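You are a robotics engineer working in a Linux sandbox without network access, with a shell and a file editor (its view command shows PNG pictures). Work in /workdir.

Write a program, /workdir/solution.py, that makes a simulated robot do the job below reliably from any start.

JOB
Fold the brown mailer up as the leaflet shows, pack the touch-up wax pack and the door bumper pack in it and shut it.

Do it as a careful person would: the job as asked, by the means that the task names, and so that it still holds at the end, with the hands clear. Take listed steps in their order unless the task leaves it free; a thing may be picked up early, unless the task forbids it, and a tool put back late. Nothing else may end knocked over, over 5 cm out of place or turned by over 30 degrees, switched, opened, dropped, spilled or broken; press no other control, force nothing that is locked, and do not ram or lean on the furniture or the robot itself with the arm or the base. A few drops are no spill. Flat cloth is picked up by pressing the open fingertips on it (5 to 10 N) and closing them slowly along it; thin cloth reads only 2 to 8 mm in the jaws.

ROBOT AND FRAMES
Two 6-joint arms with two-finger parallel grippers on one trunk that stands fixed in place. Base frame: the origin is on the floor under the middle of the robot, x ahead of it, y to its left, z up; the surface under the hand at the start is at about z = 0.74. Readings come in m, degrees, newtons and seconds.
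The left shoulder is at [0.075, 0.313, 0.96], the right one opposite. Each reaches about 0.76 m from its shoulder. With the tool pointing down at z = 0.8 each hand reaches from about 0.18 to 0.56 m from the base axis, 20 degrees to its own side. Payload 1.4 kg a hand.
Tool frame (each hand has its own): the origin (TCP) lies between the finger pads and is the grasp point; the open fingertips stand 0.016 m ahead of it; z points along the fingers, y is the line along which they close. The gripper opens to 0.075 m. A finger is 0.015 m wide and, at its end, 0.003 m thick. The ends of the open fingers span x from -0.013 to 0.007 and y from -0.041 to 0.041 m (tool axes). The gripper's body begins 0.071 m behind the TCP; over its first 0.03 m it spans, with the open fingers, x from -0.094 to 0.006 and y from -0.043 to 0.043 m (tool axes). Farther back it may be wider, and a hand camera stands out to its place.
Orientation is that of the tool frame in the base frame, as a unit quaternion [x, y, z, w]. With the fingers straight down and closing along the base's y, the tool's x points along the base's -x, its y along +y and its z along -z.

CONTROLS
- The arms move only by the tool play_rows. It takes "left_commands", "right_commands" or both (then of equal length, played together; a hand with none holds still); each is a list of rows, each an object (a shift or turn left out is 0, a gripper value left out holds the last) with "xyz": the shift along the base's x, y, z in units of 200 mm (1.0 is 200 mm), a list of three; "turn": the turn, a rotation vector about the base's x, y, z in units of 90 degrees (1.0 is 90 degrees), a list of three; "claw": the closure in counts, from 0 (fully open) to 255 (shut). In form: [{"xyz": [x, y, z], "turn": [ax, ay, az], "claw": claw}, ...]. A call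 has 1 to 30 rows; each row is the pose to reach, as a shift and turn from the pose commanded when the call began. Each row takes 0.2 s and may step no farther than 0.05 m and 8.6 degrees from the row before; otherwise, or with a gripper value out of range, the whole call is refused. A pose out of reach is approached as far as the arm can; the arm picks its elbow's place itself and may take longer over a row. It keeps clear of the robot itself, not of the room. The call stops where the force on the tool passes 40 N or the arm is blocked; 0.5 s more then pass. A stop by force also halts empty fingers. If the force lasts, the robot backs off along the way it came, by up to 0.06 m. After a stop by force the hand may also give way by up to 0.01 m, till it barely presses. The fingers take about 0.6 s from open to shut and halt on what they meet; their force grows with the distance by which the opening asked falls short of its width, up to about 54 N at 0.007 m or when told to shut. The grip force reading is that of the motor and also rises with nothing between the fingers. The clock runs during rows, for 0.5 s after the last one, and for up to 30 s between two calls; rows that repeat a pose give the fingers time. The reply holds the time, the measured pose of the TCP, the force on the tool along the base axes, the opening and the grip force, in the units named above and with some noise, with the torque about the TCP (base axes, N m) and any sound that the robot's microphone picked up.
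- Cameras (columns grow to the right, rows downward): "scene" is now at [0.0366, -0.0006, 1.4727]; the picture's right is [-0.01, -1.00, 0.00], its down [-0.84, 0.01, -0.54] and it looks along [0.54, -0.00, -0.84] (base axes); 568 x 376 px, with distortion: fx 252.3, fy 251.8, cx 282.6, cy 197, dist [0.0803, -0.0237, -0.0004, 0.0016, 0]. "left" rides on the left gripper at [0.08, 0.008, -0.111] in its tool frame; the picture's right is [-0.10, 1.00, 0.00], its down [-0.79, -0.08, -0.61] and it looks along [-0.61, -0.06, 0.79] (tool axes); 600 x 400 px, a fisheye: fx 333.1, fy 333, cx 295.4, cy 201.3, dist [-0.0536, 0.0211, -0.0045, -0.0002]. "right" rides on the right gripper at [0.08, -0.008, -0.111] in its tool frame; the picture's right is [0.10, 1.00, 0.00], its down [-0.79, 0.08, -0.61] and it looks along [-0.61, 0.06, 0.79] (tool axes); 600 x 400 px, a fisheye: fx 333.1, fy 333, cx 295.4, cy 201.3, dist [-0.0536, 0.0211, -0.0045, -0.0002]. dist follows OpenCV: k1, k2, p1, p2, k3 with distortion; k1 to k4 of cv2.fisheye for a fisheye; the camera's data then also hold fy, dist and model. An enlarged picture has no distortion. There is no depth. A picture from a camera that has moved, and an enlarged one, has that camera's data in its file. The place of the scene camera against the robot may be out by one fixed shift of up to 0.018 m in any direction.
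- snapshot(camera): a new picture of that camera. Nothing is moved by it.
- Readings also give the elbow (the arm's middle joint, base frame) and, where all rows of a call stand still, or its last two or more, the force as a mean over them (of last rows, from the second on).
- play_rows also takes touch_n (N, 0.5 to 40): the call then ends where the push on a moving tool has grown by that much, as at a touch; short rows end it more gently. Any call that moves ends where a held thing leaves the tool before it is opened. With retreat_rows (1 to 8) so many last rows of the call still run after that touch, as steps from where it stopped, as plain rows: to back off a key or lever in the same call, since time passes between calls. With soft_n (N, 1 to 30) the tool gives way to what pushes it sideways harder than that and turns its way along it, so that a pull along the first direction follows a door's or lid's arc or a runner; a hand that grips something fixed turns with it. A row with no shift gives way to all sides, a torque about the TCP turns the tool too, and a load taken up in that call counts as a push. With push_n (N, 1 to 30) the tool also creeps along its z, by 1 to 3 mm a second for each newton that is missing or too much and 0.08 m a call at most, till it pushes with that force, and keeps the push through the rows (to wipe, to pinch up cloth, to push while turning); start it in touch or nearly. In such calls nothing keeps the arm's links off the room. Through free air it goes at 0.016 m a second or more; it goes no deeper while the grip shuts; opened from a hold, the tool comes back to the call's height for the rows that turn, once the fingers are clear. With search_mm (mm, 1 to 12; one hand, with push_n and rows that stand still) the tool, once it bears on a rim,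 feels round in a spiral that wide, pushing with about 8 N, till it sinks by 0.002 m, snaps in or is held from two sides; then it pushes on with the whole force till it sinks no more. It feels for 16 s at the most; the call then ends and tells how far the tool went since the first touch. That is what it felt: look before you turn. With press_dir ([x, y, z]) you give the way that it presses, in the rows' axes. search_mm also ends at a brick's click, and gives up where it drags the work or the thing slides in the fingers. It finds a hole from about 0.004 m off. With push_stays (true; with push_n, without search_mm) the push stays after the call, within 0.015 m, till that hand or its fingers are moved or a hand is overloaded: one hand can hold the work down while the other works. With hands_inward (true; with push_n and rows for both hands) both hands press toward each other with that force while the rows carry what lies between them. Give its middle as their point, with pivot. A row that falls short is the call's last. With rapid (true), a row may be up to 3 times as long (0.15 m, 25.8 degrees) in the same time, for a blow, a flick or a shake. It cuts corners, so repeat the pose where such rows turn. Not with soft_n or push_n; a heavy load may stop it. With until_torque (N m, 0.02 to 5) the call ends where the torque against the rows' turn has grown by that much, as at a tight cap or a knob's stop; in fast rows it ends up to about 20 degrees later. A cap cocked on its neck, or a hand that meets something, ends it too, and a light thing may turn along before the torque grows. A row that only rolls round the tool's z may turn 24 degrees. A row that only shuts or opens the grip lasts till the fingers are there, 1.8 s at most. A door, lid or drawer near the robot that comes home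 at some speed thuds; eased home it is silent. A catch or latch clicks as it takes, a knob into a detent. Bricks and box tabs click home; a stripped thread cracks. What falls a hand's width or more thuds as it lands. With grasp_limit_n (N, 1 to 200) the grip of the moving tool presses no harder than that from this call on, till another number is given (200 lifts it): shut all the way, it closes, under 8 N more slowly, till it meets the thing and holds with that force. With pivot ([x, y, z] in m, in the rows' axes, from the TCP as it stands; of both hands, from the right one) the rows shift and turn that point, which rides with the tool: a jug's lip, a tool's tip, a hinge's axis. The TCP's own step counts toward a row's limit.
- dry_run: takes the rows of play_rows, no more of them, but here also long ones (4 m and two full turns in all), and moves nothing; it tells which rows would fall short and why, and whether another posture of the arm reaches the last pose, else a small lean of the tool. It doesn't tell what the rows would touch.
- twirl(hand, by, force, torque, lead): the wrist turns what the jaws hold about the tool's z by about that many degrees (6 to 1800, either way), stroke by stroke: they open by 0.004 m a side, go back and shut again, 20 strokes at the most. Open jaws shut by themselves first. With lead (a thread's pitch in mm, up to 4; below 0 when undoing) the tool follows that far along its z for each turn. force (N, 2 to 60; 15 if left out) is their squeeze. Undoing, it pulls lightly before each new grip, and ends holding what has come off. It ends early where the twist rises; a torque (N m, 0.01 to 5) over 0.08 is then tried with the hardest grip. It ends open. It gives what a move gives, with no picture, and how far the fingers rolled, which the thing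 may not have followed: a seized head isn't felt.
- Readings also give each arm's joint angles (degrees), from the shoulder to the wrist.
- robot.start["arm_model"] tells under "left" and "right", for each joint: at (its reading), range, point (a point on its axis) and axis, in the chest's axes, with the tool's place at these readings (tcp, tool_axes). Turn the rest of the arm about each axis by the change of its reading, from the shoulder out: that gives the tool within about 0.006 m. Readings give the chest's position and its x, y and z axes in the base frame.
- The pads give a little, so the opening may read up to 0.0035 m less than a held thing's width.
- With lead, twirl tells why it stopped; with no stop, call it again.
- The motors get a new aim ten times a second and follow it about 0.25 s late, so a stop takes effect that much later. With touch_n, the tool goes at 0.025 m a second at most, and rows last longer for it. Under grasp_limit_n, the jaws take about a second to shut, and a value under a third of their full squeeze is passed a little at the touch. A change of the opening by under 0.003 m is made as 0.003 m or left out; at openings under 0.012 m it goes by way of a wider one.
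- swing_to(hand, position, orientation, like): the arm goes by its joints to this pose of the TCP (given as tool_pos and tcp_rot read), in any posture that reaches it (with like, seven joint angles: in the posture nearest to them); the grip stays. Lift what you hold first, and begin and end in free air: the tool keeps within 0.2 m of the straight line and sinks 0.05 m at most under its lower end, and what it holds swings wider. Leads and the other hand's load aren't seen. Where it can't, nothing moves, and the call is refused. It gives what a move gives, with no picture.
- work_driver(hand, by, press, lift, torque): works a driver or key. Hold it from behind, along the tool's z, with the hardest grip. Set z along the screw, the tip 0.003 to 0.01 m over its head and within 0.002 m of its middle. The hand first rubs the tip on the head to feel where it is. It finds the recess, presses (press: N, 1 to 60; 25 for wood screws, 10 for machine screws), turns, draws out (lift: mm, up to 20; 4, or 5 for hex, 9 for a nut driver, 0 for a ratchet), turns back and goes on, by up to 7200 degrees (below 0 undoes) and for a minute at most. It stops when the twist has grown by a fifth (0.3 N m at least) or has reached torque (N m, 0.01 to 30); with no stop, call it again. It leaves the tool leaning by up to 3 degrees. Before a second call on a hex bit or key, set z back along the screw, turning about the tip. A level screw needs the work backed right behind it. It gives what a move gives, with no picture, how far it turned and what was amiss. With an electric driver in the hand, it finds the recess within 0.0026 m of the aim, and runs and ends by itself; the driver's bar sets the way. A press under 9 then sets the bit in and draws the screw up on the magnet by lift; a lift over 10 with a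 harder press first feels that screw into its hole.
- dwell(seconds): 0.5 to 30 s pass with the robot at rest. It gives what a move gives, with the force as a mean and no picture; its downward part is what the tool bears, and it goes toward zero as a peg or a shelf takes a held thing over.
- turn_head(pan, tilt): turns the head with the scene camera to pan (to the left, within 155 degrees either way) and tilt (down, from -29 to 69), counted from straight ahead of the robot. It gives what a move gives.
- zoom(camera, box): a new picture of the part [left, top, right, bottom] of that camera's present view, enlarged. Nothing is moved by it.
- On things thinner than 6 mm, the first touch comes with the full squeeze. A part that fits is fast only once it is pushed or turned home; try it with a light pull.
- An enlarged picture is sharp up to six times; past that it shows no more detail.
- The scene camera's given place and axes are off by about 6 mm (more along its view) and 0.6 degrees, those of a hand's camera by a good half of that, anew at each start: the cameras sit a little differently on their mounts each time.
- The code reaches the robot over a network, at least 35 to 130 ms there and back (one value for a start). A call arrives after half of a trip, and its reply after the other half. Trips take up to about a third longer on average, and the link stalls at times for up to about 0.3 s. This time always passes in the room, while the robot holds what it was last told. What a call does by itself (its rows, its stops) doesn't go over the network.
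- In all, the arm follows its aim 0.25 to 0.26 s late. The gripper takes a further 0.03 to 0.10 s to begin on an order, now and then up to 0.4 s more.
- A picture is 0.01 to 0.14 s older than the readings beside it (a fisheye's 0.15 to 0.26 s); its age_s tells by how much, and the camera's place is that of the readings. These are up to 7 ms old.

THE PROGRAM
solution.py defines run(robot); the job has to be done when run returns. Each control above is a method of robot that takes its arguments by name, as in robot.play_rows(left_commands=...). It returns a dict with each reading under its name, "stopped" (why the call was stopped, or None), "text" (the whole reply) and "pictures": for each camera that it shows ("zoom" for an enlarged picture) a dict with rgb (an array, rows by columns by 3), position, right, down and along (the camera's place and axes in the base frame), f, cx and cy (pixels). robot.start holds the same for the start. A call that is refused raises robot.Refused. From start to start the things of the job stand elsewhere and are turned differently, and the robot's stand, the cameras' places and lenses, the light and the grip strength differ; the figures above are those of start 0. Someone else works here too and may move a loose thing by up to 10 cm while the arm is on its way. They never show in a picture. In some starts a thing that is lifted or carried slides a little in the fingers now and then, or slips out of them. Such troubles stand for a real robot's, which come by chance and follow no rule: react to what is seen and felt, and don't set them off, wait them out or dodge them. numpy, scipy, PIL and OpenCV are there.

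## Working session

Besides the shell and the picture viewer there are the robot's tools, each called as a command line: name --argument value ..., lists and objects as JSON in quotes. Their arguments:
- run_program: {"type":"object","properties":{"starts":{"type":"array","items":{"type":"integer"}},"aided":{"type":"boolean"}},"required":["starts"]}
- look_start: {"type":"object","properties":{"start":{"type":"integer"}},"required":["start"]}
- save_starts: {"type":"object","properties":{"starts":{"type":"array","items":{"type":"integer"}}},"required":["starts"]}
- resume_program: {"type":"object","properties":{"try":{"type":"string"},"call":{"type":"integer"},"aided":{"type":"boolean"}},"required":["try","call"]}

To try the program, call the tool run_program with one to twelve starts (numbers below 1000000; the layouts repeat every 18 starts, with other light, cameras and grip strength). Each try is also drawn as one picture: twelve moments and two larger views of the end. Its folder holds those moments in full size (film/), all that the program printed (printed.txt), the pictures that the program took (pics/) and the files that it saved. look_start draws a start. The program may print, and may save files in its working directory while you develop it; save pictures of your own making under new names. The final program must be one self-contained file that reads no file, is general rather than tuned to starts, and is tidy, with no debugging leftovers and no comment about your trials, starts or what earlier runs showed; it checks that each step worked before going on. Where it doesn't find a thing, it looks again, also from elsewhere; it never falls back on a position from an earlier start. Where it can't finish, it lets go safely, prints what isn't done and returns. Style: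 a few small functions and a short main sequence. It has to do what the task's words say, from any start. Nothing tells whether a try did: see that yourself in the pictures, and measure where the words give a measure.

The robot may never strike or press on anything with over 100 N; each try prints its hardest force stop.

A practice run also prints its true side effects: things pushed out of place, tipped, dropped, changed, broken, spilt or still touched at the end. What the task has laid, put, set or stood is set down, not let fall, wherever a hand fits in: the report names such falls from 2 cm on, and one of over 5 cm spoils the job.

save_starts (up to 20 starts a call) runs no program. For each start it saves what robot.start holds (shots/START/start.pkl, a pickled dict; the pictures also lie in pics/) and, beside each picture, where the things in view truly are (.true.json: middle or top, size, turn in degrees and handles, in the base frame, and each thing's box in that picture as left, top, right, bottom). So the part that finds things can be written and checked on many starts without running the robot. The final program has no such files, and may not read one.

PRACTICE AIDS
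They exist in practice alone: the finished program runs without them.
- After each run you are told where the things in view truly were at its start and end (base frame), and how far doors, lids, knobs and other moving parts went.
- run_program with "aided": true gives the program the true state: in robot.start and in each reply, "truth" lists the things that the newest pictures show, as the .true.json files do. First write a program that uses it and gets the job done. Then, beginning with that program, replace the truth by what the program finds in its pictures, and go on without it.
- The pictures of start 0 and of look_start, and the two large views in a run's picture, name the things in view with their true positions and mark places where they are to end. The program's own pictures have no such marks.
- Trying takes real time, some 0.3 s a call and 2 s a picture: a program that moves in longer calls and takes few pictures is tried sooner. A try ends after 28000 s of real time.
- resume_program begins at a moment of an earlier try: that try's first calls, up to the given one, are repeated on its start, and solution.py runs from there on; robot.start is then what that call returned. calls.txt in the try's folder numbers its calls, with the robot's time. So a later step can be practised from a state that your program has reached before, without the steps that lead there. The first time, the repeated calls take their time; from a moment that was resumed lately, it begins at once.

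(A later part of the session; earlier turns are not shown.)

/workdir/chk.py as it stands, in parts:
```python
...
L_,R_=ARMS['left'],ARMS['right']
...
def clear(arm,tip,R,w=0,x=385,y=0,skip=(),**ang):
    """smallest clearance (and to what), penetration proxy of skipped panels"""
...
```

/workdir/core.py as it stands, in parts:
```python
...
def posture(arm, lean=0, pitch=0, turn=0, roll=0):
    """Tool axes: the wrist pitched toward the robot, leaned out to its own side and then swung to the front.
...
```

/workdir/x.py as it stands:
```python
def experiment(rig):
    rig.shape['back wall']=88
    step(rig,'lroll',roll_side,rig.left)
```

```bash
cd /workdir
cat > t.py <<'E'
from chk import *
base=dict(F=89,B=89,lfe=90,lbe=90,rfe=90,rbe=90,rw=28,ro=90,rt=80,ri=100,lo=90,lt=80,li=100)
for arm,h,w in (L_,14,55),(R_,32,62):
  for x in 370,410:
    for turn in 0,12:
      for lean in -6,0,8:
        print(arm.side,x,'turn',turn,'lean',lean,' '.join('%d:%.0f%s'%(p,*clear(arm,(5,0,h),posture(arm,lean,p,turn,90),w,x=x,skip=('floor',),**base)) for p in (8,11,14,17)))
E
python3 t.py
```

```text
left 370 turn 0 lean -6 8:0rt:fin- 11:0F:fin- 14:0F:fin- 17:0F:fin-
left 370 turn 0 lean 0 8:6rt:fin- 11:2F:fin- 14:0F:fin- 17:0F:fin-
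left 370 turn 0 lean 8 8:0T:m5 11:2F:fin- 14:0F:fin- 17:0F:fin-
left 370 turn 12 lean -6 8:0L:fin+ 11:0L:fin+ 14:0rfe:fin- 17:0F:fin-
left 370 turn 12 lean 0 8:0L:fin+ 11:0L:fin+ 14:0F:fin- 17:0F:fin-
left 370 turn 12 lean 8 8:0L:fin+ 11:0L:fin+ 14:0F:fin- 17:0F:fin-
left 410 turn 0 lean -6 8:0rt:fin- 11:0F:fin- 14:0F:fin- 17:0F:fin-
left 410 turn 0 lean 0 8:3T:m5 11:2F:fin- 14:0F:fin- 17:0F:fin-
left 410 turn 0 lean 8 8:0T:m5 11:0T:m5 14:0F:fin- 17:0F:fin-
left 410 turn 12 lean -6 8:0L:fin+ 11:0L:fin+ 14:0rfe:fin- 17:0F:fin-
left 410 turn 12 lean 0 8:0L:fin+ 11:0L:fin+ 14:0F:fin- 17:0F:fin-
left 410 turn 12 lean 8 8:0L:fin+ 11:0T:m5 14:0F:fin- 17:0F:fin-
right 370 turn 0 lean -6 8:7lw:fin- 11:6F:fin+ 14:3F:fin+ 17:0F:fin+
right 370 turn 0 lean 0 8:7L:fin- 11:10F:fin+ 14:6F:fin+ 17:3F:fin+
right 370 turn 0 lean 8 8:0T:m5 11:5T:m5 14:6F:fin+ 17:2F:fin+
right 370 turn 12 lean -6 8:0L:fin- 11:0L:fin- 14:0L:fin- 17:1lw:fin-
right 370 turn 12 lean 0 8:0L:fin- 11:0L:fin- 14:0L:fin- 17:3L:fin-
right 370 turn 12 lean 8 8:0L:fin- 11:0L:fin- 14:1L:fin- 17:2F:fin+
right 410 turn 0 lean -6 8:7lw:fin- 11:6F:fin+ 14:3F:fin+ 17:0F:fin+
right 410 turn 0 lean 0 8:4T:m5 11:10F:fin+ 14:6F:fin+ 17:3F:fin+
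right 410 turn 0 lean 8 8:0T:m5 11:1T:m5 14:6F:fin+ 17:2F:fin+
right 410 turn 12 lean -6 8:0L:fin- 11:0L:fin- 14:0L:fin- 17:1lw:fin-
right 410 turn 12 lean 0 8:0L:fin- 11:0L:fin- 14:0L:fin- 17:3L:fin-
right 410 turn 12 lean 8 8:0L:fin- 11:0L:fin- 14:1L:fin- 17:2F:fin+
```

```bash
cd /workdir && wc -l src/*.py xc.py x.py chk.py tools.py && cat mk.sh l.sh
```

```text
  154 src/a_model.py
  149 src/b_sight.py
  178 src/c_arm.py
  173 src/d_calib.py
   66 src/dev.py
  156 src/e_steps.py
  167 src/f_fold.py
   20 xc.py
    3 x.py
   75 chk.py
   35 tools.py
 1176 total
#!/bin/bash
# ./mk.sh [checkpoint file]
cd /workdir; cat src/[a-h]_*.py > core.py
{ cat core.py src/dev.py xc.py x.py; if [ -n "$1" ]; then echo "CHECKPOINT='$(base64 -w0 $1)'"; else echo "CHECKPOINT=None"; fi; } > solution.py
python3 -m py_compile solution.py
#!/bin/bash
cd /workdir; r=$(ls -d runs/* | sort -t/ -k2 -n | tail -1); sed 's/ rot [^F]*F/ F/' $r/log.txt | cut -c1-170
```

```bash
cd /workdir && cat src/a_model.py src/b_sight.py
```

```text
"""Folds a flat mailer into a box, packs it and shuts it.

Lengths are in mm, angles in degrees and forces in N. The mailer's own frame has its origin on the table under
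the middle of the box floor, u toward the lid, v to the left and h upward.
"""
import re
from collections import namedtuple

import cv2
import numpy as np
from scipy.ndimage import gaussian_filter1d
from scipy.spatial.transform import Rotation

TABLE = 740.0
CARD = 2.8
SIDES = {"left": 1, "right": -1}
UP = np.array([0, 0, 1.0])


class Trouble(Exception):
    """A step could not be done."""


def unit(vectors):
    vectors = np.asarray(vectors, float)
    return vectors / (np.linalg.norm(vectors, axis=-1, keepdims=True) + 1e-12)


def spin(*vector):
    """The rotation matrix of a rotation vector."""
    return cv2.Rodrigues(np.radians(np.array(vector, float)))[0]


def turn_between(before, after):
    return Rotation.from_matrix(after @ before.T).as_rotvec(degrees=True)


def sin(angle):
    return np.sin(np.radians(angle))


def cos(angle):
    return np.cos(np.radians(angle))


# ---------------------------------------------------------------- the mailer's shape

Panel = namedtuple("Panel", "parent hinge outward outline")
Marks = namedtuple("Marks", "points halves normals kinds")
EDGE, CREASE, SLOT, HIDDEN = range(4)


def blank_panels():
    """The panels of the flat blank, each creased onto its parent."""
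    def strip(near, far, half):
        return [(near, -half), (far, -half), (far, half), (near, half)]

    def panel(parent, hinge, outward, outline):
        return Panel(parent, np.array([*hinge, 0.0]), np.array([*outward, 0.0]), np.array(outline, float))

    tuck = [(228.6, 77.3), (263.2, 77.3), (274.2, 74.4), (282.3, 66.3), (285.2, 55.3)]
    ear = np.array([(59.7, 90.2), (59.7, 138.3), (63.7, 142.3), (101.3, 142.3), (115.8, 117.8), (117.3, 90.2)])
    wing = [(122, 82.3), (123.3, 90.8), (129, 102.6), (144.9, 119.5), (167.5, 135.7), (203.5, 135.7), (222, 82.3)]
    panels = {
        "floor": panel(None, (0, 0), (1, 0), strip(-56.6, 56.6, 93.2)),
        "front wall": panel("floor", (-56.6, 0), (-1, 0), strip(-119, -56.6, 90.2)),
        "back wall": panel("floor", (56.6, 0), (1, 0), strip(56.6, 119.3, 90.2)),
        "lid": panel("back wall", (119.3, 0), (1, 0), strip(119.3, 228.6, 82.3)),
        "tuck flap": panel("lid", (228.6, 0), (1, 0), tuck + [(u, -v) for u, v in tuck[::-1]]),
    }
    for side, sign in SIDES.items():
        for name, parent, outline in (
                ("front ear", "front wall", ear * (-1, 1)),
                ("back ear", "back wall", ear),
                ("lid wing", "lid", wing),
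                ("outer wall", "floor", [(-57.8, 93.2), (-57.8, 156.4), (57.8, 156.4), (57.8, 93.2)]),
                ("wall top", f"{side} outer wall", [(-53.8, 156.4), (-53.5, 163.2), (53.5, 163.2), (53.8, 156.4)]),
                ("inner wall", f"{side} wall top", [(-53.5, 163.2), (-50.8, 223.8), (50.8, 223.8), (53.5, 163.2)])):
            outline = np.array(outline) * (1, sign)
            panels[f"{side} {name}"] = panel(parent, (0, outline[0, 1]), (0, sign), outline)
    return panels


PANELS = blank_panels()


def crease_at(name, point):
    """The panel whose crease runs through this point of a panel's outline, if any."""
    for other, (parent, hinge, outward, outline) in PANELS.items():
        if parent and name in (other, parent) and abs((point - hinge[:2]) @ outward[:2]) < 0.1:
            ends = outline[abs((outline - hinge[:2]) @ outward[:2]) < 0.1] @ outward[[1, 0]]
            if ends.min() <= point @ outward[[1, 0]] <= ends.max():
                return other
    return None


def blank_marks():
    """Short straight pieces of the cut edges, creases and slots, and the panel that each lies on."""
    lines = [("floor", np.array((18, 86.7)) * (u, v), np.array((41, 86.7)) * (u, v), SLOT)
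             for u in (1, -1) for v in (1, -1)]
    for name, panel in PANELS.items():
        lines += [(name, a, b, EDGE) for a, b in zip(panel.outline, np.roll(panel.outline, -1, 0))]
    rows = []
    for name, a, b, kind in lines:
        length = np.linalg.norm(b - a)
        count = int(np.ceil(length / 20))
        normal = unit(b - a)[::-1] * (1, -1)
        normal *= np.sign(normal @ (a - PANELS[name].outline.mean(0)))
        for point in a + np.outer(np.arange(count) + 0.5, b - a) / count:
            crease = crease_at(name, point)
            tab = abs(point[1]) > 223 and 12 < abs(point[0]) < 38
            notch = point[0] < -118 and abs(point[1]) < 14
            if crease in (None, name) and not tab and not notch and length > 4:
                rows.append((name, [*point, 0], [*(b - a) / count / 2, 0], [*normal, 0], CREASE if crease else kind))
    owners, *columns = map(np.array, zip(*rows))
    return owners, Marks(*columns)


OWNERS, MARKS = blank_marks()


def panel_frames(shape):
    """Axes and origin of each panel for a shape: the mailer's x, y and yaw and the angles of its creases."""
    frames = {"floor": (spin(0, 0, shape["yaw"]), np.array([shape["x"], shape["y"], TABLE + CARD / 2]))}
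    for name, (parent, hinge, outward, _) in PANELS.items():
        if parent:
            axes, origin = frames[parent]
            folded = axes @ spin(*np.array([outward[1], -outward[0], 0]) * shape.get(name, 0))
            frames[name] = folded, origin + (axes - folded) @ hinge
    return frames


def hidden_points(frames, points, eye):
    """Which of the points lie behind a panel, seen from the eye."""
    hidden = np.zeros(len(points), bool)
    for name, (axes, origin) in frames.items():
        local, seer, corners = (points - origin) @ axes, (eye - origin) @ axes, PANELS[name].outline
        crossing = local + (seer - local) * local[:, 2:] / (local[:, 2:] - seer[2])
        sides, rays = np.roll(corners, -1, 0) - corners, crossing[:, None, :2] - corners
        turns = sides[:, 0] * rays[..., 1] - sides[:, 1] * rays[..., 0]
        hidden |= (local[:, 2] * np.sign(seer[2]) < -CARD) & ((turns > 0).all(1) | (turns < 0).all(1))
    return hidden


def placed_marks(shape, eye):
    """The marks in the base frame, on the face of the card that is turned to the eye."""
    frames = panel_frames(shape)
    axes, origins = map(np.array, zip(*(frames[name] for name in OWNERS)))
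    points, halves, normals = (np.einsum("nij,nj->ni", axes, column) for column in MARKS[:3])
    facing = np.sign(((eye - origins - points) * axes[:, :, 2]).sum(1))
    points = points + origins + axes[:, :, 2] * facing[:, None] * CARD / 2
    folded = np.array([shape.get(name, 0) > 25 for name in OWNERS]) & (MARKS.kinds == CREASE)
    kinds = np.where(folded | hidden_points(frames, points, eye), HIDDEN, MARKS.kinds)
    return Marks(points, halves, normals, kinds)


# ---------------------------------------------------------------- pictures

Camera = namedtuple("Camera", "origin axes")


def shifted(camera, change, pivot):
    """The camera shifted by change[:3] and turned by change[3:] about the pivot."""
    turn = spin(*change[3:])
    return Camera(pivot + turn @ (camera.origin - pivot) + change[:3], turn @ camera.axes)


class View:
    """A picture with its lens and the camera's place."""

    def __init__(self, picture):
        self.picture = picture
        self.camera = Camera(np.array(picture["position"]) * 1e3,
                             np.array([picture["right"], picture["down"], picture["along"]]).T)
        self.colours = cv2.GaussianBlur(np.log(picture["rgb"].astype(np.float32) + 8), (0, 0), 0.7)
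        self.masks = None

    def project(self, points, camera=None):
        camera, lens = camera or self.camera, self.picture
        x, y, z = np.moveaxis((points - camera.origin) @ camera.axes, -1, 0)
        k = lens.get("dist", np.zeros(5))
        if lens.get("model") == "fisheye":
            radius = np.hypot(x, y) + 1e-9
            angle = np.minimum(np.arctan2(radius, z), 1.4)
            gain = angle * np.polyval([k[3], k[2], k[1], k[0], 1], angle ** 2) / radius
            x, y = x * gain, y * gain
        else:
            x, y = x / z, y / z
            square = x * x + y * y
            gain = np.polyval([k[4], k[1], k[0], 1], square) + 2 * (k[2] * y + k[3] * x)
            x, y = x * gain + k[3] * square, y * gain + k[2] * square
        return np.stack([lens["f"] * x + lens["cx"], lens.get("fy", lens["f"]) * y + lens["cy"]], -1)

    def sample(self, pixels, image=None):
        image = self.colours if image is None else image
        grid = pixels.reshape(-1, pixels.shape[-2], 2).astype(np.float32)
        values = cv2.remap(image, grid, None, cv2.INTER_LINEAR, borderMode=cv2.BORDER_REPLICATE)
        return values.reshape(pixels.shape[:-1] + image.shape[2:])

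    def shows(self, pixels, margin=3):
        return ((pixels > margin) & (pixels < np.array(self.colours.shape[1::-1]) - 1 - margin)).all(-1)

    def mask_strangers(self, card_pixels):
        """Marks what is not brown: near something dark and grey (an arm), and grey at all."""
        soft = cv2.blur(self.colours, (3, 3))
        warmth, light = soft[..., 0] - soft[..., 2], soft[..., 1]
        card_warmth, card_light = self.sample(card_pixels[None], np.dstack([warmth, light]))[0].T
        brown = np.percentile(card_warmth, 70)
        grey = cv2.morphologyEx(np.uint8(warmth < 0.45 * brown), cv2.MORPH_OPEN, np.ones((9, 9)))
        dark = cv2.dilate(grey & (light < np.median(card_light[card_warmth >= brown])), np.ones((7, 7)))
        self.masks = np.dstack([dark, grey]).astype(np.float32)


def cross_sections(view, marks, camera, reach):
    """For each mark: its pixel, its normal there, px per mm along that, and a strip of pixels across it."""
    points, halves, normals, _ = marks
    middle, start, end, beside = view.project(np.array([points, points - halves, points + halves, points + normals]), camera)
    along = 0.42 * (end - start)
    across = unit(along)[:, ::-1] * (1, -1)
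    scale = (across * (beside - middle)).sum(1)
    across *= np.where(scale < 0, -1, 1)[:, None]
    strips = (middle[:, None, None] + along[:, None, None] * np.linspace(-1, 1, 10)[:, None, None]
              + across[:, None, None] * np.arange(-reach, reach + 1)[:, None])
    return middle, across, abs(scale), strips


def card_evidence(view, marks, camera, reach):
    """How clearly each mark of the card shows at each offset across it."""
    middle, across, scale, strips = cross_sections(view, marks, camera, reach + 10)
    if view.masks is None:
        view.mask_strangers(middle[view.shows(middle)])
    colours = view.sample(strips).mean(1)
    dark, grey = np.moveaxis(view.sample(strips, view.masks).mean(1), -1, 0)
    slope = gaussian_filter1d(colours, 0.8, axis=1, order=1)
    strength = np.hypot(slope.mean(-1), 1.5 * (slope[..., 0] - slope[..., 2])) / 0.04 * np.roll(grey < 0.3, 4, 1)
    slot = marks.kinds == SLOT
    width = np.clip(np.where(slot, 2.4, 1.7) * scale, 1, 5)
    for size in 1, 1.4, 2, 2.8, 4, 5.6:
        lines = (marks.kinds != EDGE) & (abs(np.log(width / size)) <= 0.18)
        valley = gaussian_filter1d(colours[lines].mean(-1), size, axis=1, order=2, truncate=5) * size ** 2
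        strength[lines] = np.maximum(valley, 0) / np.where(slot[lines], 0.3, 0.025)[:, None] * (grey[lines] < 0.9)
    length = np.linalg.norm(strips[:, 0, 0] - strips[:, -1, 0], axis=1)
    weight = np.minimum(1, length / 12) * np.minimum(1, scale / 0.4) * np.array([0.6, 1, 3, 0])[marks.kinds]
    evidence = strength ** 2 / (1 + strength ** 2) * weight[:, None] * view.shows(strips).all(1) * (dark < 0.05)
    return middle, across, evidence[:, 10:-10]


def finger_evidence(view, marks, camera, reach):
    """How clearly the picture brightens outward across each mark of a finger's outline."""
    middle, across, _, strips = cross_sections(view, marks, camera, reach)
    slope = gaussian_filter1d(np.exp(view.sample(strips)[..., 0]).mean(1), 0.8, axis=1, order=1).clip(0) / 10
    return middle, across, slope / np.sqrt(1 + slope ** 2)


def nearest_peaks(evidence, tolerance):
    """The offset and weight of each row's best peak, favouring those within the tolerance of the middle."""
    reach = evidence.shape[1] // 2
    before, here, after = evidence[:, :-2], evidence[:, 1:-1], evidence[:, 2:]
    offsets = np.arange(1 - reach, reach)
    weights = here * (here >= before) * (here > after) * np.exp(-0.5 * (offsets / tolerance) ** 2)
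    exact = offsets + np.clip((after - before) / (2 * (2 * here - before - after) + 1e-6), -0.5, 0.5)
    best = np.arange(len(here)), weights.argmax(1)
    return exact[best], weights[best]


def sensitivity(view, model, values, middle, across):
    """How far each mark moves across itself for a unit of each of the model's values."""
    moved = [model(values + step) for step in np.eye(len(values)) * 0.01]
    return np.array([((view.project(marks.points, camera) - middle) * across).sum(1) for marks, camera in moved]).T / 0.01


def search(view, model, values, spread, reach, evidence_of=card_evidence):
    """Roughly the values, within the spread, with which model(values) = (marks, camera) meets the picture."""
    middle, across, evidence = evidence_of(view, *model(values), reach)
    near = view.shows(middle, -40)
    slopes = sensitivity(view, model, values, middle, across)[near]
    evidence = (evidence - cv2.blur(evidence, (31, 1)))[near]
    random = np.random.default_rng(0)
    guesses = random.normal(size=(15000, len(values))) * spread
    for blur in 6, 5, 4, 3, 2.5, 2:
        offsets = np.clip(np.rint(guesses @ slopes.T).astype(int) + reach, 0, 2 * reach)
        scores = gaussian_filter1d(evidence, blur, axis=1)[np.arange(len(evidence)), offsets].sum(1)
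        best = guesses[np.argsort(-scores)[:100]]
        guesses = np.vstack([best, np.repeat(best, 30, 0) + random.normal(size=(3000, len(values))) * spread * blur / 20])
    return values + best[0]


Fit = namedtuple("Fit", "values information support")


def refine(view, model, values, spread, evidence_of=card_evidence, tolerances=(5, 4, 3, 2, 2, 2)):
    """The exact values near the given ones, and how well each mark then shows."""
    prior, start = np.diag(1 / np.asarray(spread, float) ** 2), values
    for tolerance in tolerances:
        middle, across, evidence = evidence_of(view, *model(values), int(2.5 * tolerance) + 1)
        offsets, weights = nearest_peaks(evidence, tolerance)
        slopes, step = sensitivity(view, model, values, middle, across), np.zeros(len(values))
        for _ in range(4):
            trust = weights / ((tolerance / 2) ** 2 + (offsets - slopes @ step) ** 2)
            information = slopes.T @ (slopes * trust[:, None]) + prior
            step = np.linalg.solve(information, slopes.T @ (trust * offsets) - prior @ (values - start))
        values = values + step
    return Fit(values, information, weights * np.exp(-offsets ** 2 / 2))
```

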